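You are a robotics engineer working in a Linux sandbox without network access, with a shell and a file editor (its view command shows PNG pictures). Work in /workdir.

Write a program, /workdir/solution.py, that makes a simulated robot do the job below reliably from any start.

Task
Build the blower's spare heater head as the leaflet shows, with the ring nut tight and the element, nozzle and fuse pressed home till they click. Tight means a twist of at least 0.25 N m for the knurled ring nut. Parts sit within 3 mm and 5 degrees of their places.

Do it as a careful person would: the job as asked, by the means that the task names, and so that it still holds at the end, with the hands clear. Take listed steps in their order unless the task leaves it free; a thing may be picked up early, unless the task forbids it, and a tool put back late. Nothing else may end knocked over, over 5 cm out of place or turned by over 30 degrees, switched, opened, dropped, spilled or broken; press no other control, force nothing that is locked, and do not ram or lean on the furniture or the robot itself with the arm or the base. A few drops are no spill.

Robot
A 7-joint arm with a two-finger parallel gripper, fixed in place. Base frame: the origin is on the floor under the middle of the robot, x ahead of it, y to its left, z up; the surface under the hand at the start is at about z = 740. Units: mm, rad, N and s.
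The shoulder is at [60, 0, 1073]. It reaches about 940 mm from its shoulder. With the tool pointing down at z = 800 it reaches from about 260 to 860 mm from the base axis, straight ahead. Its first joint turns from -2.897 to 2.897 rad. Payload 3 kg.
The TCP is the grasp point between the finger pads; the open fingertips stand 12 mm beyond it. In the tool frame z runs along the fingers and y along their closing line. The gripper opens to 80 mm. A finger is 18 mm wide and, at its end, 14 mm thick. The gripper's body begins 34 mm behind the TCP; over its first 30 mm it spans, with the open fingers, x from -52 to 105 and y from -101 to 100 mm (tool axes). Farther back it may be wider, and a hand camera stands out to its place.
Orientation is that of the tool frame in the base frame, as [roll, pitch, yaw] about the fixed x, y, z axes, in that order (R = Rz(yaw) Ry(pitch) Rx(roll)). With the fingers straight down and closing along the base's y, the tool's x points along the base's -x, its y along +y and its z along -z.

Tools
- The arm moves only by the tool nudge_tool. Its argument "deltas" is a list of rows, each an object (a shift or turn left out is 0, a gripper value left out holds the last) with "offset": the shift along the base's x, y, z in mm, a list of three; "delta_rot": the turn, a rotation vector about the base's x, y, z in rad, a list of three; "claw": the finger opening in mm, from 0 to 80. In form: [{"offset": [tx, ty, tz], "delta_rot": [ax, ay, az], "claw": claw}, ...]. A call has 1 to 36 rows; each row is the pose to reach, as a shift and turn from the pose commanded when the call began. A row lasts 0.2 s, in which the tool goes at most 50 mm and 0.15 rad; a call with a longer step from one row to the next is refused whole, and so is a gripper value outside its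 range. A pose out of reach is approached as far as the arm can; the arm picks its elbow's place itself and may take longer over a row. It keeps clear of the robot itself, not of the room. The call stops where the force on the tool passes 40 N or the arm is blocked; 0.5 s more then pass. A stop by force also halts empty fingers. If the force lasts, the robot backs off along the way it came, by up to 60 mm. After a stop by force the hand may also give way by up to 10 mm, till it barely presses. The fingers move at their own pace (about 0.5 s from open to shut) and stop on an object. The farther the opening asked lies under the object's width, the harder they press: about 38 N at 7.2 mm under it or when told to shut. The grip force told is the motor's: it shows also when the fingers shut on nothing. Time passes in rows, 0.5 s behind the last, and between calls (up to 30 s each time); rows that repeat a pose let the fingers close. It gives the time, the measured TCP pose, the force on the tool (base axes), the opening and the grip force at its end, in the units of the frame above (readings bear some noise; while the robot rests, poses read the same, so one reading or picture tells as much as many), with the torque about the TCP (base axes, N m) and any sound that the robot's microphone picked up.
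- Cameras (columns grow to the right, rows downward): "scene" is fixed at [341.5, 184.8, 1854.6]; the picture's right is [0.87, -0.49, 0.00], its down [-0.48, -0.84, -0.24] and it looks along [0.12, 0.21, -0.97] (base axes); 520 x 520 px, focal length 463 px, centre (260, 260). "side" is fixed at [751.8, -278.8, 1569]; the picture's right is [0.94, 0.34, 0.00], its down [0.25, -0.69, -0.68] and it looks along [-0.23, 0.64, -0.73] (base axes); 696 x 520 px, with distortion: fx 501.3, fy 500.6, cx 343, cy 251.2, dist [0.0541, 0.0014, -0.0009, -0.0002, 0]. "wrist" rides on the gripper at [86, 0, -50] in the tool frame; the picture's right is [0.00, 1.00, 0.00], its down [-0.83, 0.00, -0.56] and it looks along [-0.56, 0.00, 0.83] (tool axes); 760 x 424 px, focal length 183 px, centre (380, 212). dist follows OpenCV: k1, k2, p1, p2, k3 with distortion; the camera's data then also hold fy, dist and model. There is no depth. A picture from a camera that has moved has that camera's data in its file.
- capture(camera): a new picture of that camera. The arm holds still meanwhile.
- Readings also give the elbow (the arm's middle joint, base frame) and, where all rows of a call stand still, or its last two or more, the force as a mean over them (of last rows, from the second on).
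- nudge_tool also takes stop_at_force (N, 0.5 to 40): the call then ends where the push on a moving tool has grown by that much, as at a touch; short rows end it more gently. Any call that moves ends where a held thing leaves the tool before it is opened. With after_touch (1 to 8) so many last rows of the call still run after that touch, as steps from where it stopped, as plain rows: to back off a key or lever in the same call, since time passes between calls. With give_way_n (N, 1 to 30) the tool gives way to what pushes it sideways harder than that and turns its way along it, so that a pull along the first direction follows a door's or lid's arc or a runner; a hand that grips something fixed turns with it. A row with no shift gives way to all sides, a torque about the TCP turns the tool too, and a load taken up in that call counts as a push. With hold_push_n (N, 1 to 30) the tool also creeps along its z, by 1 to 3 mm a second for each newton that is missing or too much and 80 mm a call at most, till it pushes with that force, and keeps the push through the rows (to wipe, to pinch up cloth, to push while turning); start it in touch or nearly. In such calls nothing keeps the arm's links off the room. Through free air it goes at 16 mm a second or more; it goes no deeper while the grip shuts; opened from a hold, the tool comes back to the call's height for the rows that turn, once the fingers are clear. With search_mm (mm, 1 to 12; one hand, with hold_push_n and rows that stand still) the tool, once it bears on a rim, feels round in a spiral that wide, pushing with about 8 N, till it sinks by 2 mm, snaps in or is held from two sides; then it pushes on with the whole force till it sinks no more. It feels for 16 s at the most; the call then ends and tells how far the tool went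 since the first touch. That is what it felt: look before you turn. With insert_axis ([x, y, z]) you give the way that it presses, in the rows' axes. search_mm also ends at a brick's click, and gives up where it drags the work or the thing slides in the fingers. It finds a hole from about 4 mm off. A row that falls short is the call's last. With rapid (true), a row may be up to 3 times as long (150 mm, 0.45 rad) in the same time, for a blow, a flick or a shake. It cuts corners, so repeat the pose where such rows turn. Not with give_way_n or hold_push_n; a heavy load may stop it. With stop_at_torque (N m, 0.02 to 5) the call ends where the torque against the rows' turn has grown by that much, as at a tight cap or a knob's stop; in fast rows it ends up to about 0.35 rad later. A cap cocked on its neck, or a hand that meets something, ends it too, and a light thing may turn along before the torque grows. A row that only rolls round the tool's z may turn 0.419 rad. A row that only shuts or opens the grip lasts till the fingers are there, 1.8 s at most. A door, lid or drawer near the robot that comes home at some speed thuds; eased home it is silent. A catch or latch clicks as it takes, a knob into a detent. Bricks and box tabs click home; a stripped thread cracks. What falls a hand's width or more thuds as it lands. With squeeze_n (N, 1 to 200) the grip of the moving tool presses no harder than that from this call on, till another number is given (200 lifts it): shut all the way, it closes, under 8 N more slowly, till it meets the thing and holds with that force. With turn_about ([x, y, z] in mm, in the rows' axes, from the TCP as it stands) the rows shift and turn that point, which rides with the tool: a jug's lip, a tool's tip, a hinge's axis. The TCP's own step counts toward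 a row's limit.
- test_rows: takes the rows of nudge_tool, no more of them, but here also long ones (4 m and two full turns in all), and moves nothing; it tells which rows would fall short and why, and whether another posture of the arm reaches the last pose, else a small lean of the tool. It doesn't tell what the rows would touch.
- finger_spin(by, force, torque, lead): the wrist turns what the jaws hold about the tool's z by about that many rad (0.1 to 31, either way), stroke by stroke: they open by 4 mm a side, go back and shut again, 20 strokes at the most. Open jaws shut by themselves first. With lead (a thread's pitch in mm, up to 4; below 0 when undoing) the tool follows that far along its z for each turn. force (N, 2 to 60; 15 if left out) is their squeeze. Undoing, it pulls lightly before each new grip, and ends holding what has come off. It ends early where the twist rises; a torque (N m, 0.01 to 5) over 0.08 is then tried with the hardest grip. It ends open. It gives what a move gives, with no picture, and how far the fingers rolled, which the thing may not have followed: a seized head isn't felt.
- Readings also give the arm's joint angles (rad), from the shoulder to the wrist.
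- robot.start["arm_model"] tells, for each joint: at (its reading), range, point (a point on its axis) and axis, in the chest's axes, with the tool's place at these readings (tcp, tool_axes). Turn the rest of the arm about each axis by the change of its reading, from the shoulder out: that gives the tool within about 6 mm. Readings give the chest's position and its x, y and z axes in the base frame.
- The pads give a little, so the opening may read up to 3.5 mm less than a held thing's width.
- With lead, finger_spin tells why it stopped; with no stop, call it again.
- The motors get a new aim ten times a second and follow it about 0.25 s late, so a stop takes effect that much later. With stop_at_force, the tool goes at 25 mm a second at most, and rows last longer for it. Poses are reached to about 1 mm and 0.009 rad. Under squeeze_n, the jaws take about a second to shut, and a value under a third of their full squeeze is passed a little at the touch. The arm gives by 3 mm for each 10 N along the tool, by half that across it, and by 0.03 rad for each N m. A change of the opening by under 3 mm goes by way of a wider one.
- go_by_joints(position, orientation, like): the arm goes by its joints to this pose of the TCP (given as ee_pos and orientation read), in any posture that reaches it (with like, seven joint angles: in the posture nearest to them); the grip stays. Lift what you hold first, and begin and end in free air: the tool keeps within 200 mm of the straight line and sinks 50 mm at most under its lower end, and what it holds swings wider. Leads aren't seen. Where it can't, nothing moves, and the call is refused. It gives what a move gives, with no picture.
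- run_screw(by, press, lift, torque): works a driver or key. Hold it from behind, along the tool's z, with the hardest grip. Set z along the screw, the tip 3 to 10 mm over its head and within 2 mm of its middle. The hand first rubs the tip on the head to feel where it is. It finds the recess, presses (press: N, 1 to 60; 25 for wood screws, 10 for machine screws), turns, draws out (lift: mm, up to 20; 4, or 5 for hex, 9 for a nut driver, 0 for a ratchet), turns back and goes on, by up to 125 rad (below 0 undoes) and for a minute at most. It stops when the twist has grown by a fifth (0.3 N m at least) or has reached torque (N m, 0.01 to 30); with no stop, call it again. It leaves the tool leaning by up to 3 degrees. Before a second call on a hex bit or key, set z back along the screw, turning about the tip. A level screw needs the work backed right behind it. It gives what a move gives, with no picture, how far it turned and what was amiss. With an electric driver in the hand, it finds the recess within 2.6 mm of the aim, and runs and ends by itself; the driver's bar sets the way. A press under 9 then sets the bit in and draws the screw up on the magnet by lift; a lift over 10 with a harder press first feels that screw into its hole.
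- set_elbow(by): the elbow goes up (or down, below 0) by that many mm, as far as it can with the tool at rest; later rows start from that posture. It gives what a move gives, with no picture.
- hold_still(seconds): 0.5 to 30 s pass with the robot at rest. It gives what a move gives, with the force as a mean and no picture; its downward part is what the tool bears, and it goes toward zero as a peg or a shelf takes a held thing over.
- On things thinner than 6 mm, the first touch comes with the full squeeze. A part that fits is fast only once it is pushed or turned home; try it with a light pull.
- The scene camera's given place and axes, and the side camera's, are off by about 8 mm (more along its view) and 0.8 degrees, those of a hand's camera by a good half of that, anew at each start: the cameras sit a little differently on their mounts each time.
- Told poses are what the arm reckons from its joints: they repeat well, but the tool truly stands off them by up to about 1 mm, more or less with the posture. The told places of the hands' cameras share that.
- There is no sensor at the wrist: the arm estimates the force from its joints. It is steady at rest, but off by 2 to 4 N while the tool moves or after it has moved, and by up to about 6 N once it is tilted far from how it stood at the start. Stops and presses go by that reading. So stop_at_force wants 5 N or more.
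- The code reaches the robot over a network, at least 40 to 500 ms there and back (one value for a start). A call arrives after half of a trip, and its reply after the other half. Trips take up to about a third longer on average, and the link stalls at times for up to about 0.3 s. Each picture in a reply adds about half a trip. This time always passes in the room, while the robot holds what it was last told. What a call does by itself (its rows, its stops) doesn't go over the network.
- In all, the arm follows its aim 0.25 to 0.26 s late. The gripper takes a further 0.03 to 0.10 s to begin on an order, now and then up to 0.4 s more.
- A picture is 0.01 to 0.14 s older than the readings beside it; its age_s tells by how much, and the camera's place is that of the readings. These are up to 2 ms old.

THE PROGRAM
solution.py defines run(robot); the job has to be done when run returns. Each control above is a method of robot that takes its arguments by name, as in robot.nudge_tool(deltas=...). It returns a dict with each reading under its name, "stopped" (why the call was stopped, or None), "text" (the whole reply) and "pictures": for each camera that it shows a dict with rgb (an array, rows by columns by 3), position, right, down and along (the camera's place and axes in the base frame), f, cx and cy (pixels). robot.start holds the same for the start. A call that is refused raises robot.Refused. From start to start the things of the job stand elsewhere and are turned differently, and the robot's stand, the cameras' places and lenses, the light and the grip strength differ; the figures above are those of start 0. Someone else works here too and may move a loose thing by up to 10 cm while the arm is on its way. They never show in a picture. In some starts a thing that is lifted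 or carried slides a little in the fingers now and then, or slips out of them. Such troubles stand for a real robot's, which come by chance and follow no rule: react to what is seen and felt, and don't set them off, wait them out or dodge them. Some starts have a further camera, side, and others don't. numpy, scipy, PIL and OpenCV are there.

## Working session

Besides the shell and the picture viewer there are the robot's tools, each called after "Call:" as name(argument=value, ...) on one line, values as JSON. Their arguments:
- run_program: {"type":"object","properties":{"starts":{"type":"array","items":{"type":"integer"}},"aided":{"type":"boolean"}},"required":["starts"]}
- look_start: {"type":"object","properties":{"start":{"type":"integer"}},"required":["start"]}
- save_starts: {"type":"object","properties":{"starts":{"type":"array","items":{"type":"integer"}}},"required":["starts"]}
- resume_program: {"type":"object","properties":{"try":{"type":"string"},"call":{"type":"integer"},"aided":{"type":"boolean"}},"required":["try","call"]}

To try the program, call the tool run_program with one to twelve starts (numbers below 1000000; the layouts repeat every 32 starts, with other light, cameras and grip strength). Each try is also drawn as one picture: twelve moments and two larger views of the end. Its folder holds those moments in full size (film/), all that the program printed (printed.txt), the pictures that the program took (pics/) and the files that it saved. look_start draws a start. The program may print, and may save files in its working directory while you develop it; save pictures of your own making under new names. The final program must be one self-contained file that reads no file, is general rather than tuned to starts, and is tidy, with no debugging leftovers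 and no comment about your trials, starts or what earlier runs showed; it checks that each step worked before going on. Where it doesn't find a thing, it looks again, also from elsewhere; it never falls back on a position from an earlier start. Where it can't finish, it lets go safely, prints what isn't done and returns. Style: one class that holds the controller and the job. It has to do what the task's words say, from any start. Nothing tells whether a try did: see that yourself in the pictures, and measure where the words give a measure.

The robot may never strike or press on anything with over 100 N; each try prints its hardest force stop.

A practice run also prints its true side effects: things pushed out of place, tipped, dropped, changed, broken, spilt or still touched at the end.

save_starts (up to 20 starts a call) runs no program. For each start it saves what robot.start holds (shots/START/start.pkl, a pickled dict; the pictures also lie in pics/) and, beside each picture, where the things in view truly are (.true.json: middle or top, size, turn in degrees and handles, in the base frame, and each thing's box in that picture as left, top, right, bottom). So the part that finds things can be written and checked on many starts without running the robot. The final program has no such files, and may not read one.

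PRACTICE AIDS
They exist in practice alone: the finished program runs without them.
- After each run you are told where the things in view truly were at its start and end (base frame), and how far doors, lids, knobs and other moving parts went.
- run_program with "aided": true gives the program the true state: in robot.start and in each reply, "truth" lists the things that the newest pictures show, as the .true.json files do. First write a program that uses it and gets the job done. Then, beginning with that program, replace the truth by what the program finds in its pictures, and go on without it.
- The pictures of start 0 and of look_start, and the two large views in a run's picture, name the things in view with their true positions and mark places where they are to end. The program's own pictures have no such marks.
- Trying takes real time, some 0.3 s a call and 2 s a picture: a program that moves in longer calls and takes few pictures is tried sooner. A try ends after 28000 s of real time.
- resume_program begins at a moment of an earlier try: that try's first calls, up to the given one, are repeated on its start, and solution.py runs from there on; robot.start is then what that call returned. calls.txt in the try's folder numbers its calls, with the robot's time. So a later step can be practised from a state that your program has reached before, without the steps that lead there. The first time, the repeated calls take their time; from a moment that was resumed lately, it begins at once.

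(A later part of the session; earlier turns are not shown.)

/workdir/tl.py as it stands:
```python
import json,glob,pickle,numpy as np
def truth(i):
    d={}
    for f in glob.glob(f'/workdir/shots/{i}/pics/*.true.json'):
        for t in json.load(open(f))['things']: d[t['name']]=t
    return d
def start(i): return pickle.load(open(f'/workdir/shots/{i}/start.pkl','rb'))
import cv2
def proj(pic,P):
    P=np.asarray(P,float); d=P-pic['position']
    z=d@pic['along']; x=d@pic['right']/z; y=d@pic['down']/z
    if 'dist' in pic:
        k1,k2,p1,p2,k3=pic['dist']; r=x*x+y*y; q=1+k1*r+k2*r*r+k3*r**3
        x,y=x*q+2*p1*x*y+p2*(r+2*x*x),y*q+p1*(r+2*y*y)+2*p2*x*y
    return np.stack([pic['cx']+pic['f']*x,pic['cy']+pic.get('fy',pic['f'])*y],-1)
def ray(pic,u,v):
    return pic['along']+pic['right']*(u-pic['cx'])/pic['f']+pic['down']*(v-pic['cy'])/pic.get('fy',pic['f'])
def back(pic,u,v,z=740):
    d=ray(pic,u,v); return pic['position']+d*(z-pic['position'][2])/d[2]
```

```bash
cd /workdir && cat src/g_look.py src/h_job.py src/i_work.py
```

```text
    # ---- knowing where things are

    def fit(self, name, frame, views, spread, pivot=None):
        return fit_outline(SHAPES[name], frame, views, np.array(spread, float), self.solids([name]), pivot)

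    def fit_freely(self, name, frame, views, slack=3.0):
        """Fits a loose thing; one that turns out to stand straight is fitted again as such."""
        if name not in FITTINGS:
            return self.fit(name, frame, views, [slack, slack, 0.5, 1e-4, 1e-4, 0.01 * slack])
        sway = slack * np.clip(1.2 / SHAPES[name].length, 0.02, 0.07)
        found = self.fit(name, frame, views, [slack] * 3 + [sway] * 3)
        if tilt_of(found.frame) < 0.09:
            middle = SHAPES[name].length / 2
            straight = pose(found.frame.p + middle * (found.frame.R[:, 2] - UP), rot_z(yaw_of(frame)))
            found = self.fit(name, straight, views, [1, 1, 1, 0.001, 0.001, 1e-5])
        return found

    def fit_thoroughly(self, name, frame, views):
        """Fits a loose thing from several first guesses: higher, lower, and tipped every way."""
        guesses = [frame]
        if name in FITTINGS and name != "element":
            guesses += [pose(frame.p + z * UP, frame.R) for z in (-7, 7)]
            if SHAPES[name].length < 60:
                middle = frame.R[:, 2] * SHAPES[name].length / 2
                guesses += [pose(frame.p + middle - R @ middle, R @ frame.R) for R in rot(ring(0.35, 0, 6))]
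        return max((self.fit_freely(name, guess, views) for guess in guesses), key=lambda found: found.support)

    def put(self, name, frame):
        """Notes a thing's pose; what is fitted goes along with the housing."""
        if name == "housing" and name in self.things:
            motion = compose(frame, inverse(self.things[name]))
            self.things.update({part: compose(motion, self.things[part]) for part in self.fitted})
        self.things[name] = frame

    def middle(self, name):
        frame = self.things[name]
        return frame.p + frame.R @ SHAPES[name].core.mean(0)

    def scan(self, views, points, lost=()):
        """Checks the known things against the views and looks on the grid for those that are missing."""
        def nearest(frame):
            return sorted(views, key=lambda view: np.linalg.norm(view.o - frame.p))[:6]

        missing = []
        for name in SHAPES:
            if name == self.held or name in self.fitted:
                continue
            if name in lost or name not in self.things:
                missing.append(name)
            elif name != "leaflet" and np.linalg.norm(points - self.things[name].p, axis=2).min() < 40:
                found = self.fit_freely(name, self.things[name], nearest(self.things[name]), 1.5)
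                if found.count > len(SHAPES[name].edges) and found.support < SEEN:
                    missing.append(name)
        layer = make_layers(views, points)
        while missing:
            name, stack = missing[0], self.fitted * (missing[0] == "housing")
            solids = [Record(**{**vars(s), "half": s.half + 4 * (other == "leaflet")})
                      for other in self.things if other not in missing + stack
                      for s in placed(self.things[other], SHAPES[other].solids)]
            options = propose(SHAPES[name], layer, points, (0, 9) if name in FITTINGS else (0,), solids,
                              6 if name in FITTINGS else 3)
            if name == "element" and "element board" in self.things:
                stand = compose(self.things["element board"], ELEMENT_STAND)
                options = [(1.3, stand)] + [option for option in options if np.linalg.norm(option[1].p - stand.p) > 15]
            if name in self.things and name != "housing":
                self.last_seen[name] = self.things.pop(name).p
            best, merit = None, 0.15
            for score, frame in options:
                found = self.fit_freely(name, frame, nearest(frame))
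                if found.support > SEEN and min(score, 1.3) * found.support > merit:
                    best, merit = found.frame, min(score, 1.3) * found.support
            if best is not None:
                self.put(name, self.fit_thoroughly(name, best, nearest(best)).frame)
            missing.pop(0)

    def survey(self):
        """Looks over the whole table, sets the hand camera right and finds the things."""
        views = self.survey_views(80.0)
        if len(views) < 4:
            raise Trouble("the table can't be looked over")
        self.mount = calibrate(views, self.mount, self.table_points(1.5))
        for view in views:
            view.free = hand_mask(view, self.mount, self.width)
        self.table = find_table(views, self.table.p, yaw_of(self.table) + np.radians(np.arange(-2, 2.1, 0.5)), 30, 4.0)
        self.scan(views, self.table_points(3.0))
        for name in SHAPES:
            if name not in self.things and "board" not in name:
                self.search(name)

    def search(self, name):
        """Looks for a thing round its last place, then over the whole table."""
        spot = self.middle(name) if name in self.things else self.last_seen.get(name)
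        for attempt in range(0 if spot is not None else 1, 3):
            if attempt == 0:
                spot = at_height(spot, TABLE_Z)
                views = [self.look_at(spot, 290, self.bearing(spot) + twist, 0.3) for twist in (-0.9, 0.9, 2.7)]
                points = plan_points(spot, yaw_of(self.table), 210, 3.0)
            else:
                views, points = self.survey_views(shift=60.0 * (attempt - 1)), self.table_points(3.0)
            views = [view for view in views if view is not None]
            before = self.things.get(name)
            if len(views) > 1:
                self.scan(views, points, lost=[name])
            if name in self.things and self.things[name] is not before:
                return
        raise Trouble(f"the {name} can't be found")

    def inspect(self, name):
        """Measures a thing from close by and from two sides, searching for it if it isn't there."""
        for _ in range(4):
            if name in self.things:
                spot = self.middle(name)
                twists = sorted((-0.1, 2.0), key=lambda t: abs(t - to_polar(self.arm, self.aim.p, self.aim.R)[5]))
                height = 175 if name == "housing" else 105 + 0.45 * SHAPES[name].length
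                views = [self.look_at(spot, height, self.bearing(spot) + twist, 0.5) for twist in twists]
                views = [view for view in views if view is not None]
                found = views and self.fit_thoroughly(name, self.things[name], views)
                if found and found.least > SEEN:
                    self.put(name, found.frame)
                    return views
            self.search(name)
        raise Trouble(f"the {name} can't be made out")

    # ---- choosing grips

    def seat(self, name, height=None):
        """The pose of a part on the housing, at its final height unless another is given."""
        place = FITTINGS[name].seat.p
        return compose(self.things["housing"], pose(place if height is None else at_height(place, height)))

    def awkwardness(self, tools, lifts, opening, skip=(), close=()):
        """A cost for working at each tool pose and straight above it; infinite where it can't be done.

        The things named in `close` are measured well, so the hand may come nearer to them, as to the ground.
        """
        p, R = np.array([tool.p for tool in tools]), np.array([tool.R for tool in tools])
        solids = self.obstacles([*skip, *close])
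        ground = [s for s in solids if s.p[2] + s.half[2] < TABLE_Z + 11 and s.R[2, 2] > 0.99]
        rest = [s for s in solids if not any(s is g for g in ground)]
        near = [solid for name in close for solid in placed(self.things[name], SHAPES[name].solids)]
        points = p[:, None] + hand_points(opening) @ R.swapaxes(1, 2)
        room = np.minimum(20 * clearance(ground, points), 10 * clearance(near, points))
        for lift in np.linspace(0, lifts[-1], 2 + int(lifts[-1] // 20)):
            room = np.minimum(room, np.minimum(clearance(rest, points + lift * UP), 10 * clearance(near, points + lift * UP)))
        cost, slack, fit = np.full(len(p), np.inf), np.ones(len(p)), np.flatnonzero(room > 2.5)
        if len(fit):
            q = None
            for lift in lifts:
                q, play = postures(self.arm, p[fit], R[fit]) if q is None else settle_arm(
                    self.arm, q, p[fit] + lift * UP, R[fit], 7)
                slack[fit] = np.minimum(slack[fit], play)
                room[fit] = np.minimum(room[fit], clearance(solids + near, arm_spheres(self.arm, q), self.arm.radii) - 3)
            twist = to_polar(self.arm, p, R)[:, 5]
            cost = np.maximum(16 - room, 0) ** 2 / 30 + 40 * np.maximum(0.3 - slack, 0) ** 2 + 0.1 * np.abs(twist - 0.9)
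            cost[(room <= 2.5) | (slack < 0.04)] = np.inf
        return cost

    def placings(self, name, grip, turns):
        """Tool poses that put a part, so gripped, on the housing at each turn about its axis, and their costs."""
        fitting = FITTINGS[name]
        low = self.seat(name, self.release_height(name, grip))
        tools = [compose(turned(low, turn), inverse(grip)) for turn in turns]
        rise = self.seat(name, fitting.mouth + 25).p[2] - low.p[2]
        return tools, self.awkwardness(tools, (0, rise), fitting.width + 9, close=["housing"] + self.fitted)

    def release_height(self, name, grip):
        """The height at which the hand lets go: the nut slides the last of its way down the guard."""
        if name != "nut":
            return FITTINGS[name].release
        heights = np.arange(NUT_REST, 197.0)
        hand = (hand_points(FITTINGS[name].width) - grip.p) @ grip.R
        room = clearance(placed(pose(76 * UP), SHAPES["guard"].solids), hand + heights[:, None, None] * UP)
        return heights[min(np.flatnonzero(room < 4).max(initial=0) + 1, len(heights) - 1)]

    def plan_grasp(self, name):
        """The tool pose at which to take the part so that it can also be fitted, or None."""
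        best, least = None, np.inf
        for rank, (lean, height, out) in enumerate(FITTINGS[name].grips):
            if 0.25 * rank >= least:
                break
            hand = pose([out, 0, height], tool_axes(0.0, lean))
            tools = [compose(turned(self.things[name], turn), hand) for turn in TURNS]
            cost = self.awkwardness(tools, (0, 60), self.approach_opening(name), skip=[name]) + 0.25 * rank
            if cost.min() < least:
                fitting = self.placings(name, inverse(hand), TURNS)[1]
                cost += np.minimum(fitting, np.roll(fitting, 12)) if name == "element" else fitting.min()
                if cost.min() < least:
                    best, least = tools[cost.argmin()], cost.min()
        return best

    @staticmethod
    def approach_opening(name):
        return FITTINGS[name].width + 13.0

    def nut_hold(self, hold, side):
        return compose(pose(self.seat("nut").p, rot_z(side)), hold)

    def plan_strokes(self):
        """How to hold the nut and between which sides of the tower the hand can turn it, or None."""
        sides = self.bearing(self.seat("nut").p) + np.linspace(0.5, 2 * np.pi - 0.5, 76)
        best, merit = None, -np.inf
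        for rank, hold in enumerate(NUT_HOLDS):
            tools = [self.nut_hold(hold, side) for side in sides]
            cost = self.awkwardness([lifted(tool, -1) for tool in tools], (0, 65, 130), 78.0, skip=["nut"],
                                    close=["housing", "guard"])
            q, _ = postures(self.arm, np.array([tool.p for tool in tools]), np.array([tool.R for tool in tools]))
            smooth = np.abs(np.diff(q, axis=0)).max(1) < 0.3
            for low, count in itertools.product(range(len(sides)), range(2, 22)):
                if low + count < len(sides) and smooth[low:low + count].all():
                    value = np.log(count) - 0.45 * cost[low:low + count + 1].max() - 0.15 * rank
                    if value > merit:
                        best, merit = Record(hold=hold, first=sides[low + count], last=sides[low]), value
        return best

    # ---- taking parts

    def confirm(self, name, view, slack=1.0):
        """Measures a thing again in one view; False if it isn't where it was, None if the view can't tell."""
        found = self.fit(name, self.things[name], [view], [slack, slack, 0.3, 1e-4, 1e-4, 0.004 * (name == "housing")])
        if found.count < (60 if name == "housing" else 20):
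            return None
        if found.support > SEEN:
            self.put(name, found.frame)
        return bool(found.support > SEEN)

    def take(self, name, tool):
        """Grips a part at that tool pose and lifts it; False if it has moved or was missed."""
        hand, opening = compose(inverse(self.things[name]), tool), self.approach_opening(name)
        if not (self.travel(lifted(tool, 60), opening) and self.confirm(name, self.glance())):
            return False
        tool = compose(self.things[name], hand)
        self.line(lifted(tool, 60))
        if self.line(tool, 5.0, stop_at_force=7):
            self.set_fingers(0.0, squeeze_n=200)
        if not self.holds(name):
            self.set_fingers(opening)
            self.shift(60 * UP, 10.0)
            return False
        grip = compose(inverse(self.tool), self.things[name])
        axis = unit(grip.R[:, 2] * [1, 0, 1])
        self.held, self.grip = name, pose(grip.p * [1, 0, 1], rot(swing(grip.R[:, 2], axis)) @ grip.R)
        self.last_seen[name] = self.things.pop(name).p
        self.shift(60 * UP, 6.0)
        return self.keeps_hold(self.glance())

    def keeps_hold(self, view):
        """Checks on the held part, and notes its loss."""
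        if self.width > 5:
            self.measure_grip(view)
            return True
        self.last_seen[self.held], self.held = self.tool.p, None
        return False

    def pick(self, name):
        for _ in range(6):
            self.inspect(name)
            tool = self.plan_grasp(name)
            if tool is None:
                raise Trouble(f"the hand can't get at the {name}")
            if self.take(name, tool):
                return
        raise Trouble(f"the {name} can't be gripped")

    # ---- putting parts on

    def foot(self):
        """Where the held part's foot is, from its place on the housing."""
        return compose(self.tool, self.grip).p - self.seat(self.held, 0).p

    def line_up(self):
        """Brings the held part over its place and measures both; gives the part's pose there, or None."""
        name, fitting = self.held, FITTINGS[self.held]
        turns = np.array([0, np.pi]) if name == "element" else TURNS
        for _ in range(5):
            tools, cost = self.placings(name, self.grip, turns)
            cost += 0.25 * np.array([np.linalg.norm(rot_vector(tool.R @ self.aim.R.T)) for tool in tools])
            if not np.isfinite(cost.min()):
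                return None
            turn = turns[cost.argmin()]
            arrived = self.travel(compose(turned(self.seat(name, fitting.mouth + 32), turn), inverse(self.grip)))
            view = self.glance()
            if not self.keeps_hold(view):
                return None
            seen = [self.confirm("housing", view, 1.5)]
            if fitting.on != "housing":
                seen.append(self.confirm(fitting.on, view, 0.4 if seen[0] else 1.2))
            if not arrived or False in seen or True not in seen:
                self.inspect("housing")
                continue
            part = turned(self.seat(name, 0), turn)
            if fitting.on != "housing":
                part.p = at_height(self.things[fitting.on].p, part.p[2])
            if gap(compose(self.tool, self.grip), lifted(part, fitting.mouth + 32)) < 12:
                return part
        return None

    def sink(self, height, step, axis=None):
        """Lowers the held part's foot to that height, steering it toward the point `axis`; False if it catches."""
        by = (height - self.foot()[2]) * UP
        if axis is not None:
            off = (axis - compose(self.tool, self.grip).p)[:2]
            by[:2] = unit(off) * max(0.7 * np.linalg.norm(off) - 0.12, 0)
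        return self.shift(by, step, stop_at_force=5, free=False) and self.foot()[2] < height + 1.2

    def lower(self, part):
        """Feeds the held part down toward its place, feeling round where it catches; False if it sticks."""
        name, fitting = self.held, FITTINGS[self.held]
        end = self.release_height(name, self.grip) + 3.5 * (fitting.click > 0)
        self.line(compose(lifted(part, fitting.mouth + 14), inverse(self.grip)), 5.0)
        pecks, offset, firm = iter(PECKS), np.zeros(3), max(end, fitting.ease)
        while self.foot()[2] > firm + 1.2:
            if not self.sink(max(self.foot()[2] - 4, firm), 1.0, part.p + offset):
                before, offset = offset, next(pecks, None)
                if offset is None or not self.holds(name):
                    return False
                self.shift(at_height(offset - before, self.tool.p[2] - self.aim.p[2] + 2), 2.0)
        if firm > end:
            self.set_fingers(0.0, squeeze_n=2)
            return self.sink(firm - 20, 1.5) and self.sink(end, 3.0)
        return True

    def press(self, wanted, force):
        """Pushes down in small steps, no harder than `force`, till that many parts have clicked."""
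        start = self.tool.p[2]
        while self.clicks < wanted and self.tool.p[2] - self.aim.p[2] < force / 2.5 and start - self.tool.p[2] < 7:
            self.shift(-UP, free=False)
        self.shift(-UP, free=False)
        self.shift(max(self.tool.p[2] - self.aim.p[2] - 0.5, 0) * UP, free=False)
        return self.clicks >= wanted

    def let_go(self, rise):
        """Opens the fingers and rises clear of the part."""
        name = self.held
        self.things[name], self.held = compose(self.tool, self.grip), None
        self.set_fingers(FITTINGS[name].width + 9)
        self.shift(rise * UP, 12.0)

    def clicks_wanted(self, *more):
        return sum(FITTINGS[name].click > 0 for name in [*self.fitted, *more])

    def insert(self):
        """Puts the held part on the housing; False if it had to be taken off again or was lost."""
        name, fitting = self.held, FITTINGS[self.held]
        part = self.line_up()
        if part is None:
            return False
        if not (self.lower(part) and (not fitting.click or self.press(self.clicks_wanted(name), fitting.click))):
            self.shift((fitting.mouth + 20 - self.foot()[2]) * UP, 4.0, free=False)
            return False
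        self.let_go(fitting.mouth + 25 - self.foot()[2])
        self.things[name] = self.seat(name, NUT_REST if name == "nut" else None)
        self.fitted.append(name)
        view = self.glance()
        self.confirm("housing", view)
        return self.confirm(name, view, 0.6) is not False

    def reclick(self):
        """Presses the element home again with a fingertip if it has come loose."""
        for _ in range(3):
            if self.clicks >= self.clicks_wanted():
                return
            if "guard" in self.fitted:
                raise Trouble("a part has come loose")
            tip = self.seat("element", 172).p
            tools = [pose(tip + 12 * UP + 5 * R[:, 1], R) for R in (tool_axes(side) for side in TURNS)]
            tool = tools[self.awkwardness([lifted(tool, 3) for tool in tools], (0, 30), 0.0, close=self.fitted).argmin()]
            if self.travel(lifted(tool, 30), 0.0) and self.confirm("housing", self.glance()):
                self.line(lifted(tool, 4), 5.0, stop_at_force=5)
                self.press(self.clicks_wanted(), FITTINGS["element"].click)
                self.shift(30 * UP, 5.0)

    def fit_part(self, name):
        for _ in range(6):
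            if self.held is None:
                self.pick(name)
            if self.insert():
                return self.reclick()
            if name in self.fitted:
                raise Trouble(f"the {name} doesn't sit in its place")
        raise Trouble(f"the {name} can't be put on")

    # ---- the ring nut

    def turn_hand(self, plan, start, end, step=0.12, **options):
        """Swings the hand round the tower from one side to another, following the thread."""
        sides = np.linspace(start, end, 2 + int(abs(end - start) / step))[1:]
        return self.send([lifted(self.nut_hold(plan.hold, side), (side - plan.last) / np.pi)
                          for side in [*sides, end]], **options)

    def stroke(self, plan):
        """One turn of the nut with a light grip, which slips before it can drag the housing."""
        self.set_fingers(0.0, squeeze_n=12)
        done = self.holds("nut") and self.turn_hand(plan, plan.first, plan.last, free=False)
        self.set_fingers(76.0)
        return done and self.turn_hand(plan, plan.last, plan.first, 0.14)

    def wrench(self, plan):
        """A short twist with a hard grip, bearing down on the housing; gives the torque that the nut took."""
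        self.set_fingers(0.0, squeeze_n=200)
        start, tool, side, torque = self.aim, self.tool, plan.first, 0.0
        self.shift(-2.5 * UP, free=False)
        while torque < 0.6 and side > max(plan.first - 0.14, plan.last + 0.02):
            side -= 0.03
            self.line(lifted(self.nut_hold(plan.hold, side), start.p[2] - 2.5 - self.nut_hold(plan.hold, side).p[2]), free=False)
            lag = plan.first - side + rot_vector(self.tool.R @ tool.R.T)[2]
            torque = (lag - 0.006) / 0.03
            if torque < 0.15:
                break
        self.shift(2.5 * UP, free=False)
        self.set_fingers(76.0)
        self.turn_hand(plan, side, plan.first)
        return torque

    def reach_nut(self, plan):
        tool = lifted(self.nut_hold(plan.hold, plan.first), (plan.first - plan.last) / np.pi)
        if not (self.travel(lifted(tool, 130), 76.0) and self.confirm("housing", self.glance(), 1.5) is not False):
            return False
        for height in (12, 0):
            tool = lifted(self.nut_hold(plan.hold, plan.first), (plan.first - plan.last) / np.pi + height)
            if not (self.line(tool, 5.0, stop_at_force=8) and self.confirm("housing", self.glance()) is not False):
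                return False
        return True

    def tighten(self):
        plan = self.plan_strokes()
        if plan is None or not self.reach_nut(plan):
            raise Trouble("the hand can't get at the ring nut")
        total = 0.0
        while total < 32:
            if not self.stroke(plan):
                raise Trouble("the ring nut can't be turned")
            total += plan.first - plan.last
            if total > 18 and self.wrench(plan) >= 0.6:
                break
        self.shift(130 * UP, 12.0)
        self.things["nut"] = self.seat("nut")

    # ---- the job

    def build(self):
        self.first_look()
        self.survey()
        for name in FITTINGS:
            self.fit_part(name)
            if name == "nut":
                self.tighten()
        self.shift(60 * UP)
```

```bash
cd /workdir && cat dev/hooks.py dev/trace.py lg ed.py mk.sh; cat dev/t14.py dev/t18.py
```

```text
# ---- development hooks
import pickle, time
np.set_printoptions(precision=2, suppress=True, linewidth=170)
STD=('clock','ee_pos','orientation','wrist_force','ft_torque','width','gripper_force','joint angles','elbow','joints allow','chest ','mean force','stops so far','taken')
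def log(*a):
    with open('log.txt','a') as f: print(*a,file=f)
class Spy:
    def __init__(s,r):
        s.r=r; s.start=r.start; s.Refused=r.Refused; s.truth={}; s.shots=[]; s.last=r.start; s.see(r.start); s.n=0; s.truth0=dict(s.truth)
    def see(s,o):
        for t in o.get('truth',[]) or []: s.truth[t['name']]=t
    def __getattr__(s,name):
        f=getattr(s.r,name)
        def call(**kw):
            o=f(**kw); s.see(o); s.n+=1
            if 'ee_pos' in o: s.last=o
            ex=[l[:150] for l in o.get('text','').split('\n') if l and not l.startswith(STD)]
            if ex: log('   >>',s.n,s.last.get('clock'),ex)
            if name=='capture':
                s.shots.append(dict(cam=kw['camera'],pic=o['pictures'][kw['camera']],ee_pos=s.last['ee_pos'],orientation=s.last['orientation'],width=s.last['width'],truth=dict(s.truth),n=s.n,clock=s.last.get('clock')))
            return o
        return call
    def save(s,**more):
        pickle.dump(dict(start={k:v for k,v in s.start.items()},shots=s.shots,truth=s.truth,truth0=s.truth0,**more),open('shots.pkl','wb'))


SHORT={'heater housing':'housing','mica sleeve':'sleeve','diffuser disc':'disc','ribbed guard':'guard','heating element':'element','knurled ring nut':'nut','copper nozzle':'nozzle','thermal fuse':'fuse','heater leaflet':'leaflet'}
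def tru(job,name):
    t={SHORT.get(k,k):v for k,v in job.robot.truth.items()}.get(name)
    return '' if t is None else f"T{name} {t['centre']} y{t['yaw']:.0f} t{t['tilt']} {t['foot_top_z']}"
def fr(name,f):
    c=f.p+f.R[:,2]*(SHAPES[name].length/2 if name in FITTINGS else 38)
    return f'{name} {c.round(1)} y{np.degrees(yaw_of(f)):.1f} t{np.degrees(tilt_of(f)):.1f}'
def gr(g): return 'None' if g is None else f'{g.p.round(2)} ax{np.degrees(np.arctan2(g.R[0,2],-g.R[2,2])):.2f}'
def trace(method,show):
    inner=getattr(HeaterHead,method)
    def outer(self,*a,**k):
        before=Record(things=dict(self.things),grip=self.grip,held=self.held,fits=len(FITS))
        out=inner(self,*a,**k)
        try:
            text=show(self,before,out,*a,**k)
        except Exception as e: text=f'trace error {e!r}'
        if text is not None: log(f"{self.robot.n:4d} {self.robot.last['clock']:6.1f} {method}",text)
        return out
    setattr(HeaterHead,method,outer)
FITS=[]
_fo=fit_outline
def fit_outline(thing,*a,**k):
    f=_fo(thing,*a,**k); FITS.append(f); return f
def note_shot(s,**k):
    if s.robot.shots: s.robot.shots[-1].setdefault('notes',[]).append(dict(k,things={n:(f.p,f.R) for n,f in s.things.items()},held=s.held,grip=s.grip and (s.grip.p,s.grip.R),fitted=list(s.fitted),mount=(s.mount.p,s.mount.R)))
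trace('glance',lambda s,b,o: note_shot(s,what='glance'))
trace('survey',lambda s,b,o: ' '.join(n for n in SHAPES if n not in s.things))
trace('search',lambda s,b,o,n: fr(n,s.things[n])+' '+tru(s,n))
trace('inspect',lambda s,b,o,n: note_shot(s,what='inspect',name=n,views=len(o)) or fr(n,s.things[n])+f' sup {s.fit(n,s.things[n],o,[.01]*3+[1e-5]*3).support:.2f} '+tru(s,n))
trace('confirm',lambda s,b,o,n,*a: note_shot(s,what='confirm',name=n,ok=o) or f'{o} {fr(n,s.things[n])} d{(s.things[n].p-b.things[n].p).round(2)} sup {FITS[-1].support:.2f}/{FITS[-1].count} '+tru(s,n))
trace('measure_grip',lambda s,b,o,v: note_shot(s,what='grip',ok=o) or f'{o} w{s.width} {gr(b.grip)} -> '+f'{gr(s.grip)} near {FITS[b.fits].support:.2f}/{FITS[b.fits].count} best {max(f.support for f in FITS[b.fits:]):.2f} n{len(FITS)-b.fits}'+'  '+fr(b.held,compose(s.tool,s.grip))+' '+tru(s,b.held))
trace('take',lambda s,b,o,n,t: f'{n} {o} w{s.width} q{s.joints}')
trace('travel',lambda s,b,o,g,*a: None if o else f'FAILED {g.p} gap {gap(s.tool,g):.1f} q{s.joints}')
trace('change_posture',lambda s,b,o,g: f'{o} q{s.joints}')
trace('line_up',lambda s,b,o: f'{o and o.p} q{s.joints}')
trace('sink',lambda s,b,o,h,st,trim=None: f'{o} to {h:.1f} foot {s.foot()} '+(f'off {(compose(s.tool,s.grip).p-trim)[:2]} ' if trim is not None else '')+f'lag {(s.tool.p-s.aim.p).round(1)} F{s.force} c{s.clicks}')
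trace('lower',lambda s,b,o,p: f'{o}')
trace('press',lambda s,b,o,*a: f'{o} z {s.tool.p[2]} foot {s.foot() if s.held else None} c{s.clicks}')
trace('insert',lambda s,b,o: f'{b.held} {o} c{s.clicks}')
trace('plan_strokes',lambda s,b,o: o and f'{[h is o.hold for h in NUT_HOLDS].index(True)} {o.first:.2f} {o.last:.2f}')
trace('stroke',lambda s,b,o,p: f'{o} lag {(s.tool.p-s.aim.p).round(1)} c{s.clicks}')
trace('wrench',lambda s,b,o,p: f'{o:.2f}')
trace('reclick',lambda s,b,o: f'c{s.clicks}')
trace('tighten',lambda s,b,o: 'done')


def run(robot):
    import traceback
    spy=Spy(robot); job=HeaterHead(spy)
    try:
        job.build(); print('done',job.clicks,spy.last['clock'])
    except Trouble as e:
        print('TROUBLE',e,spy.last['clock']); log('TROUBLE',e)
    except Exception as e:
        print('CRASH',repr(e)[:200]); log(traceback.format_exc())
    spy.save()
#!/usr/bin/env python
"""lg RUN [pattern] [from] [to]: compact log"""
import sys,re,glob
run=glob.glob('/workdir/runs/'+sys.argv[1])[0]; pat=sys.argv[2] if len(sys.argv)>2 else '.'
lo=int(sys.argv[3]) if len(sys.argv)>3 else 0; hi=int(sys.argv[4]) if len(sys.argv)>4 else 1e9
for l in open(run+'/log.txt'):
    l=l.rstrip(); m=re.match(r'\s*(?:>> )?(\d+)',l); n=int(m.group(1)) if m else lo
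    if not lo<=n<=hi or not re.search(pat,l): continue
    if pat=='.' and 'sink True' in l: continue
    l=re.sub(r'; the commanded pose now.*','',l).replace('the force on the tool changed by as much as was asked','F')
    l=re.sub(r'\.0(?=[,\]])','',l); l=re.sub(r'\s+',' ',l).replace('[ ','[').replace(' ]',']').replace(', ',' ')
    print(l[:230])
def sub(f,a,b):
    f='/workdir/'+f; s=open(f).read(); assert s.count(a)==1,(f,a,s.count(a)); open(f,'w').write(s.replace(a,b))
def method(f,name,new):
    """replace a def (method or function) by new text"""
    import re
    f='/workdir/'+f; s=open(f).read(); m=re.search(r'^( *)def '+name+r'\(',s,re.M); assert m,name
    ind=m.group(1); e=re.search(r'\n\n+(?= {0,%d}\S)'%len(ind),s[m.start():])
    end=m.start()+e.start() if e else len(s.rstrip('\n'))
    open(f,'w').write(s[:m.start()]+new.strip('\n')+s[end:] if new else s[:m.start()]+s[end:].lstrip('\n'))
cd /workdir && cat src/[a-i]*_*.py dev/hooks.py dev/trace.py > solution.py && python -m py_compile solution.py && wc -l solution.py
exec(open('/workdir/dev/lib.py').read())
for i in map(int,sys.argv[1:]):
    job=world(i); line=f'{i}:'; t0=time.time()
    for name in FITTINGS:
        if name not in job.things: line+=f' {name}?'; continue
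        g=job.plan_grasp(name)
        if g is None: line+=f' {name} NONE'
        else:
            h=compose(inverse(job.things[name]),g); lean=np.degrees(np.arctan2(h.R[2,0],-h.R[2,2])); c=job.awkwardness([g],(0,60),job.approach_opening(name),skip=[name])[0]
            c2=job.placings(name,inverse(h),np.arange(24)*np.pi/12 if name!='element' else (0,np.pi))[1].min()
            if abs(lean-np.degrees(FITTINGS[name].grips[0][0]))>1 or c+c2>.7: line+=f' {name} {lean:.0f} {c:.1f}+{c2:.1f}'
        job.things[name]=job.seat(name); job.fitted.append(name)
        if name=='nut':
            s=job.plan_strokes(); b=job.bearing(job.seat('nut').p)+np.pi
            arc='NO ARC' if s is None else f"hold {[h is s.hold for h in NUT_HOLDS].index(True)} {np.degrees(s.last-b):.0f}..{np.degrees(s.first-b):.0f} c {job.awkwardness([lifted(job.nut_hold(s.hold,a),-1) for a in np.linspace(s.first,s.last,6)],(0,65,130),78.,skip=['nut'],close=['housing','guard']).max():.1f} r {np.linalg.norm(job.seat('nut').p[:2]-[60,0]):.0f}" 
    print(f'{line:75s}',arc,f'{time.time()-t0:.0f}s',flush=True)
"""bundle refinement of rims and walls of round parts"""
exec(open('/workdir/dev/lib.py').read())
def cases(runs):
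    """per part: (pose prior, views, kind)"""
    C={}
    for r in runs:
        V=shots(r); last=None
        for k,v in enumerate(V):
            for N in v.notes:
                if N['what']=='inspect' and N['name'] in FITTINGS and N['views']==2:
                    C.setdefault(N['name'],[]).append((pose(*N['things'][N['name']]),V[k-1:k+1],'table'))
            if v.held and v.held!=last: C.setdefault(v.held,[]).append((compose(v.tool,v.grip),[v],'hand'))
            last=v.held
    return C
if __name__=='__main__':
  C=cases(sys.argv[2:])
  for name in sys.argv[1].split(','):
    S=SHAPES[name]; rs=np.arange(1,S.radius+2,.1); zs=np.arange(-2,S.length+3,.2)
    for kind in ('table','hand'):
        cs=[(f,W) for f,W,k in C[name] if k==kind]
        m=hough(S,cs,rs,zs)
        print(name,kind,len(cs)); print('  near',peaks(m[0],rs,zs,7)); print('  far ',peaks(m[1],rs,zs,6)); print('  both',peaks(m[0]+m[1],rs,zs,6))
        print('  sil ',' '.join(f'{z:.0f}:{rs[m[2][max(i-8,0):i+8].mean(0).argmax()]:.1f}' for i,z in list(enumerate(zs))[15::max(len(zs)//12,10)]))
```

```bash
cd /workdir && cat dev/lib.py; ./lg 022_start6 | tail -60
```

```text
import sys,glob,pickle,time; sys.path.insert(0,'/workdir')
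exec(compile(''.join(open(f).read() for f in sorted(glob.glob('/workdir/src/[a-i]*_*.py'))),'/workdir/dev/all.py','exec'))
open('/workdir/dev/all.py','w').write(''.join(open(f).read() for f in sorted(glob.glob('/workdir/src/[a-i]*_*.py'))))
import tl
np.set_printoptions(precision=2,suppress=True,linewidth=170)
SHORT={'heater housing':'housing','mica sleeve':'sleeve','diffuser disc':'disc','ribbed guard':'guard','heating element':'element','knurled ring nut':'nut','copper nozzle':'nozzle','thermal fuse':'fuse','heater leaflet':'leaflet','element board':'eboard','guard board':'gboard'}
def short(T): return {SHORT.get(k,k):v for k,v in T.items()}
class Stub:
    def __init__(s,start): s.start=start
def shot_view(job,s):
    v=make_view(s['pic']); v.tool=pose(s['ee_pos'],Rotation.from_euler('xyz',s['orientation']).as_matrix())
    v.free=hand_mask(v,job.mount,s['width']); mount_camera([v],job.mount); v.tone=table_tone(v,job.table_points(20.)); v.rgb=s['pic']['rgb']; v.truth=short(s.get('truth',{})); v.n=s.get('n')
    return v
def load(run,n=None):
    d=pickle.load(open(glob.glob(f'/workdir/runs/{run}')[0]+'/shots.pkl','rb'))
    job=HeaterHead(Stub(d['start'])); job.first_look()
    V=[shot_view(job,s) for s in d['shots'][:n] if s['cam']=='wrist']
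    return job,V,d
def sheet(ims,cols,name='a'):
    h=max(i.shape[0] for i in ims); w=max(i.shape[1] for i in ims)
    ims=[np.pad(i,((0,h-i.shape[0]),(0,w-i.shape[1]),(0,0))) for i in ims]; ims+=[ims[0]*0]*(-len(ims)%cols)
    cv2.imwrite(f'/workdir/v/{name}.png',np.vstack([np.hstack(ims[r:r+cols]) for r in range(0,len(ims),cols)])[:,:,::-1])
def survey_set(i):
    """calibrated survey views of layout i, with truth"""
    import os
    f=f'/workdir/dev/cache_{i}.pkl'
    run=f'018_start{i}' if i<12 else f'019_start{i}'
    job,V,d=load(run)
    if os.path.exists(f): job.mount=pose(*pickle.load(open(f,'rb'))); mount_camera(V,job.mount)
    else:
        job.mount=calibrate(V,job.mount,job.table_points(1.5)); pickle.dump((job.mount.p,job.mount.R),open(f,'wb'))
    T=short(tl.truth(i)); T.update(short(d['truth']))
    return job,V,T
def crop(v,c,half,size=130,img=None):
    u=project(v,np.array(c,float)); s=half*v.K[0,0]/max((c-v.o)@v.A[:,2],1)
    M=np.array([[size/2/s,0,size/2-u[0]*size/2/s],[0,size/2/s,size/2-u[1]*size/2/s]])
    return cv2.warpAffine(v.rgb if img is None else img,M,(size,size),flags=cv2.INTER_CUBIC),M
def nearest(V,c,n):
    ok=[v for v in V if sample(v.free,project(v,np.array(c,float))[None])[0]>.9]
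    return sorted(ok,key=lambda v:np.linalg.norm(v.o-c))[:n]
LONG={'element board':'eboard','guard board':'gboard'}
def centre(name,f):
    if name=='leaflet': return f.p+f.R@[94,0,133]
    if 'board' in name: return f.p+[0,0,17 if name[0]=='e' else 15]
    if name=='housing': return f.p+[0,0,38]
    return f.p+f.R[:,2]*SHAPES[name].length/2
def error(name,f,T):
    t=T.get(LONG.get(name,name))
    if t is None: return np.zeros(3),0.
    e=centre(name,f)-t['centre']
    if hasattr(SHAPES[name],'length'): return e,np.degrees(tilt_of(f))-t['tilt']
    return e,np.degrees(wrap(yaw_of(f)-np.radians(t['yaw']+90*(name=='leaflet'))))
def overlay(v,name,f,half,size=260,solids=()):
    im,M=crop(v,centre(name,f),half,size); im=np.clip(im*(110/max(np.median(im),30)),0,255).astype(np.uint8)
    P,_=outline(SHAPES[name],f,v,solids)
    for u in project(v,P)@M[:,:2].T+M[:,2]: cv2.circle(im,tuple(int(k*8) for k in u),6,(255,0,255),-1,cv2.LINE_AA,3)
    return im
def old(job,run):
    out=[]
    for s in pickle.load(open(f'/workdir/runs/{run}_start1/shots.pkl','rb'))['shots']:
        s=dict(s,ee_pos=s['p'],orientation=Rotation.from_matrix(s['R']).as_euler('xyz')); s['width']=s.get('width') or 80.
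        out.append(shot_view(job,s)); out[-1].tag=s['tag']
    return out
def true_pose(name,t):
    return pose(at_height(t['centre'],t['foot_top_z'][0]),rot_z(np.radians(t['yaw'])))
def crisp_at(v,P,Tn):
    px=project(v,P); n=unit(project(v,P+Tn)-px)[:,::-1]*[1,-1]
    return edge_profiles(v,px,n,np.array([0.]))[:,0]
def hough(S,cases,rs,zs,half=1.2):
    """edge vote for rims (near and far half apart) and for upright silhouettes"""
    out=np.zeros((3,len(zs),len(rs))); Z,Rr=np.meshgrid(zs,rs,indexing='ij'); n=0
    for f,W in cases:
        for v in W:
            eye=(v.o-f.p)@f.R; a0=np.arctan2(eye[1],eye[0]); n+=1
            for k,angs in enumerate((np.linspace(-1.5,1.5,13),np.pi+np.linspace(-1.5,1.5,13))):
                for a in a0+angs:
                    P=(Rr.reshape(-1,1)*heading(a)+Z.reshape(-1,1)*UP)@f.R.T+f.p
                    out[k]+=crisp_at(v,P,f.R@heading(a+np.pi/2)).reshape(Z.shape)/13
            for s in (-1,1):
                P=(Rr.reshape(-1,1)*heading(a0+s*np.arccos(Rr.ravel()/np.hypot(*eye[:2])))+Z.reshape(-1,1)*UP)@f.R.T+f.p
                out[2]+=crisp_at(v,P,f.R[:,2]).reshape(Z.shape)/2
    return out/n
def peaks(m,rs,zs,n=5):
    k=np.flatnonzero(m==cv2.dilate(m,np.ones((9,9)))); k=k[np.argsort(-m.flat[k])[:n]]
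    return ' '.join(f'({rs[i%len(rs)]:.1f},{zs[i//len(rs)]:.1f}:{100*m.flat[i]:.0f})' for i in k)
def world(i):
    """job with things placed from the survey (layouts < 22) or from the truth"""
    job=HeaterHead(Stub(tl.start(i)))
    if i<22: job.table,job.things=pickle.load(open(f'/workdir/dev/world_{i}.pkl','rb')); return job
    job.first_look(); T=short(tl.truth(i))
    for name in SHAPES:
        t=T.get(LONG.get(name,name))
        if t is None: continue
        y=np.radians(t['yaw'])
        if name=='leaflet': job.things[name]=pose(at_height(t['centre'],740)-94*heading(y+np.pi/2),rot_z(y+np.pi/2))
        elif name in FITTINGS and t['tilt']>45:
            R=rot_z(y)@rot([0,np.pi/2,0]); job.things[name]=pose(np.array(t['centre'])-R[:,2]*SHAPES[name].length/2,R)
        elif name in FITTINGS: job.things[name]=pose(np.array(t['centre'])-UP*(SHAPES[name].length/2-(t['tilt']>3)*3),rot_z(y))
        else: job.things[name]=pose(at_height(t['centre'],740),rot_z(y))
    if 'leaflet' not in job.things: job.things['leaflet']=compose(job.table,pose([130,300,0]))
    return job
def shots(run):
    """views of a traced run with their notes"""
    d=pickle.load(open(glob.glob(f'/workdir/runs/{run}')[0]+'/shots.pkl','rb')); out=[]
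    job=HeaterHead(Stub(d['start']))
    for s in d['shots']:
        if 'notes' not in s: continue
        N=s['notes']; v=make_view(s['pic']); v.rgb=s['pic']['rgb']; v.tool=pose(s['ee_pos'],Rotation.from_euler('xyz',s['orientation']).as_matrix())
        v.mount=pose(*N[-1]['mount']); v.width=s['width']; v.free=hand_mask(v,v.mount,v.width); mount_camera([v],v.mount); v.notes=N; v.n=s['n']; v.truth=short(s['truth']); v.held=N[0]['held']
        v.grip=N[0]['grip'] and pose(*N[0]['grip']); v.things={k:pose(*f) for k,f in N[-1]['things'].items()}; v.fitted=N[-1]['fitted']
        out.append(v)
    return out
def first_grips(runs):
    out={}
    for r in runs:
        last=None
        for v in shots(r):
            if v.held and v.held!=last: out.setdefault(v.held,[]).append(v)
            last=v.held
    return out
 464 1013.9 travel FAILED [702.9 -8.26 827.78] gap 316.3 q[2.4 -0.78 -2.29 1.86 -0.45 0.88 -1.73]
 464 1013.9 change_posture False q[2.4 -0.78 -2.29 1.86 -0.45 0.88 -1.73]
 464 1013.9 travel FAILED [691.74 2.12 807.89] gap 278.2 q[2.4 -0.78 -2.29 1.86 -0.45 0.88 -1.73]
 464 1013.9 change_posture False q[2.4 -0.78 -2.29 1.86 -0.45 0.88 -1.73]
 464 1013.9 travel FAILED [708.28 0.72 857.78] gap 268.8 q[2.4 -0.78 -2.29 1.86 -0.45 0.88 -1.73]
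 464 1013.9 change_posture False q[2.4 -0.78 -2.29 1.86 -0.45 0.88 -1.73]
 464 1013.9 travel FAILED [691.74 2.12 837.89] gap 263.3 q[2.4 -0.78 -2.29 1.86 -0.45 0.88 -1.73]
 464 1013.9 inspect fuse [683. 9.8 758.7] y-0.0 t0.0 sup 0.62 Tfuse [684 11 760] y-106 t0 [740 780]
 464 1013.9 change_posture False q[2.4 -0.78 -2.29 1.86 -0.45 0.88 -1.73]
 464 1013.9 travel FAILED [683. 9.8 835.71] gap 348.3 q[2.4 -0.78 -2.29 1.86 -0.45 0.88 -1.73]
 464 1013.9 take fuse False w54.8 q[2.4 -0.78 -2.29 1.86 -0.45 0.88 -1.73]
 467 1030.8 change_posture False q[2.39 -0.78 -2.29 1.87 -0.44 0.88 -1.73]
 467 1030.8 travel FAILED [702.88 -8.21 827.58] gap 316.4 q[2.39 -0.78 -2.29 1.87 -0.44 0.88 -1.73]
 467 1030.8 change_posture False q[2.39 -0.78 -2.29 1.87 -0.44 0.88 -1.73]
 467 1030.8 travel FAILED [691.71 2.17 807.69] gap 278.5 q[2.39 -0.78 -2.29 1.87 -0.44 0.88 -1.73]
 467 1030.8 change_posture False q[2.39 -0.78 -2.29 1.87 -0.44 0.88 -1.73]
 467 1030.8 travel FAILED [708.26 0.77 857.58] gap 268.8 q[2.39 -0.78 -2.29 1.87 -0.44 0.88 -1.73]
 467 1030.8 change_posture False q[2.39 -0.78 -2.29 1.87 -0.44 0.88 -1.73]
 467 1030.8 travel FAILED [691.71 2.17 837.69] gap 263.5 q[2.39 -0.78 -2.29 1.87 -0.44 0.88 -1.73]
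 467 1030.8 inspect fuse [683. 10. 758.2] y-0.0 t0.0 sup 0.64 Tfuse [684 11 760] y-106 t0 [740 780]
 467 1030.8 change_posture False q[2.39 -0.78 -2.29 1.87 -0.44 0.88 -1.73]
 467 1030.8 travel FAILED [682.96 10.05 835.25] gap 348.5 q[2.39 -0.78 -2.29 1.87 -0.44 0.88 -1.73]
 467 1030.8 take fuse False w54.8 q[2.39 -0.78 -2.29 1.87 -0.44 0.88 -1.73]
 470 1044.8 change_posture False q[2.39 -0.78 -2.29 1.87 -0.44 0.88 -1.73]
 470 1044.8 travel FAILED [702.84 -7.95 827.12] gap 316.3 q[2.39 -0.78 -2.29 1.87 -0.44 0.88 -1.73]
 470 1044.8 change_posture False q[2.39 -0.78 -2.29 1.87 -0.44 0.88 -1.73]
 470 1044.8 travel FAILED [691.67 2.42 807.24] gap 278.3 q[2.39 -0.78 -2.29 1.87 -0.44 0.88 -1.73]
 470 1044.8 change_posture False q[2.39 -0.78 -2.29 1.87 -0.44 0.88 -1.73]
 470 1044.8 travel FAILED [708.22 1.03 857.12] gap 268.8 q[2.39 -0.78 -2.29 1.87 -0.44 0.88 -1.73]
 470 1044.8 change_posture False q[2.39 -0.78 -2.29 1.87 -0.44 0.88 -1.73]
 470 1044.8 travel FAILED [691.67 2.42 837.24] gap 263.4 q[2.39 -0.78 -2.29 1.87 -0.44 0.88 -1.73]
 470 1044.8 inspect fuse [682.9 10.3 758.5] y-0.0 t0.0 sup 0.63 Tfuse [684 11 760] y-106 t0 [740 780]
 470 1044.8 change_posture False q[2.39 -0.78 -2.29 1.87 -0.44 0.88 -1.73]
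 470 1044.8 travel FAILED [682.95 10.27 835.51] gap 348.2 q[2.39 -0.78 -2.29 1.87 -0.44 0.88 -1.73]
 470 1044.8 take fuse False w54.8 q[2.39 -0.78 -2.29 1.87 -0.44 0.88 -1.73]
 473 1058.8 change_posture False q[2.39 -0.78 -2.29 1.87 -0.44 0.88 -1.73]
 473 1058.8 travel FAILED [702.84 -7.72 827.38] gap 315.9 q[2.39 -0.78 -2.29 1.87 -0.44 0.88 -1.73]
 473 1058.8 change_posture False q[2.39 -0.78 -2.29 1.87 -0.44 0.88 -1.73]
 473 1058.8 travel FAILED [691.66 2.65 807.49] gap 277.9 q[2.39 -0.78 -2.29 1.87 -0.44 0.88 -1.73]
 473 1058.8 change_posture False q[2.39 -0.78 -2.29 1.87 -0.44 0.88 -1.73]
 473 1058.8 travel FAILED [708.21 1.26 857.38] gap 268.6 q[2.39 -0.78 -2.29 1.87 -0.44 0.88 -1.73]
 473 1058.8 change_posture False q[2.39 -0.78 -2.29 1.87 -0.44 0.88 -1.73]
 473 1058.8 travel FAILED [691.66 2.65 837.49] gap 263.1 q[2.39 -0.78 -2.29 1.87 -0.44 0.88 -1.73]
 473 1058.8 inspect fuse [683. 10.2 758.6] y-0.0 t0.0 sup 0.63 Tfuse [684 11 760] y-106 t0 [740 780]
 473 1058.8 change_posture False q[2.39 -0.78 -2.29 1.87 -0.44 0.88 -1.73]
 473 1058.8 travel FAILED [682.99 10.23 835.64] gap 348.2 q[2.39 -0.78 -2.29 1.87 -0.44 0.88 -1.73]
 473 1058.8 take fuse False w54.8 q[2.39 -0.78 -2.29 1.87 -0.44 0.88 -1.73]
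 476 1073.7 change_posture False q[2.39 -0.78 -2.29 1.87 -0.44 0.88 -1.73]
 476 1073.7 travel FAILED [702.88 -7.77 827.51] gap 316.0 q[2.39 -0.78 -2.29 1.87 -0.44 0.88 -1.73]
 476 1073.7 change_posture False q[2.39 -0.78 -2.29 1.87 -0.44 0.88 -1.73]
 476 1073.7 travel FAILED [691.71 2.61 807.63] gap 277.9 q[2.39 -0.78 -2.29 1.87 -0.44 0.88 -1.73]
 476 1073.7 change_posture False q[2.39 -0.78 -2.29 1.87 -0.44 0.88 -1.73]
 476 1073.7 travel FAILED [708.25 1.21 857.51] gap 268.7 q[2.39 -0.78 -2.29 1.87 -0.44 0.88 -1.73]
 476 1073.7 change_posture False q[2.39 -0.78 -2.29 1.87 -0.44 0.88 -1.73]
 476 1073.7 travel FAILED [691.71 2.61 837.63] gap 263.1 q[2.39 -0.78 -2.29 1.87 -0.44 0.88 -1.73]
 476 1073.7 inspect fuse [683. 10.2 758.6] y-0.0 t0.0 sup 0.63 Tfuse [684 11 760] y-106 t0 [740 780]
 476 1073.7 change_posture False q[2.39 -0.78 -2.29 1.87 -0.44 0.88 -1.73]
 476 1073.7 travel FAILED [683. 10.21 835.65] gap 348.2 q[2.39 -0.78 -2.29 1.87 -0.44 0.88 -1.73]
 476 1073.7 take fuse False w54.8 q[2.39 -0.78 -2.29 1.87 -0.44 0.88 -1.73]
TROUBLE the fuse can't be gripped
```

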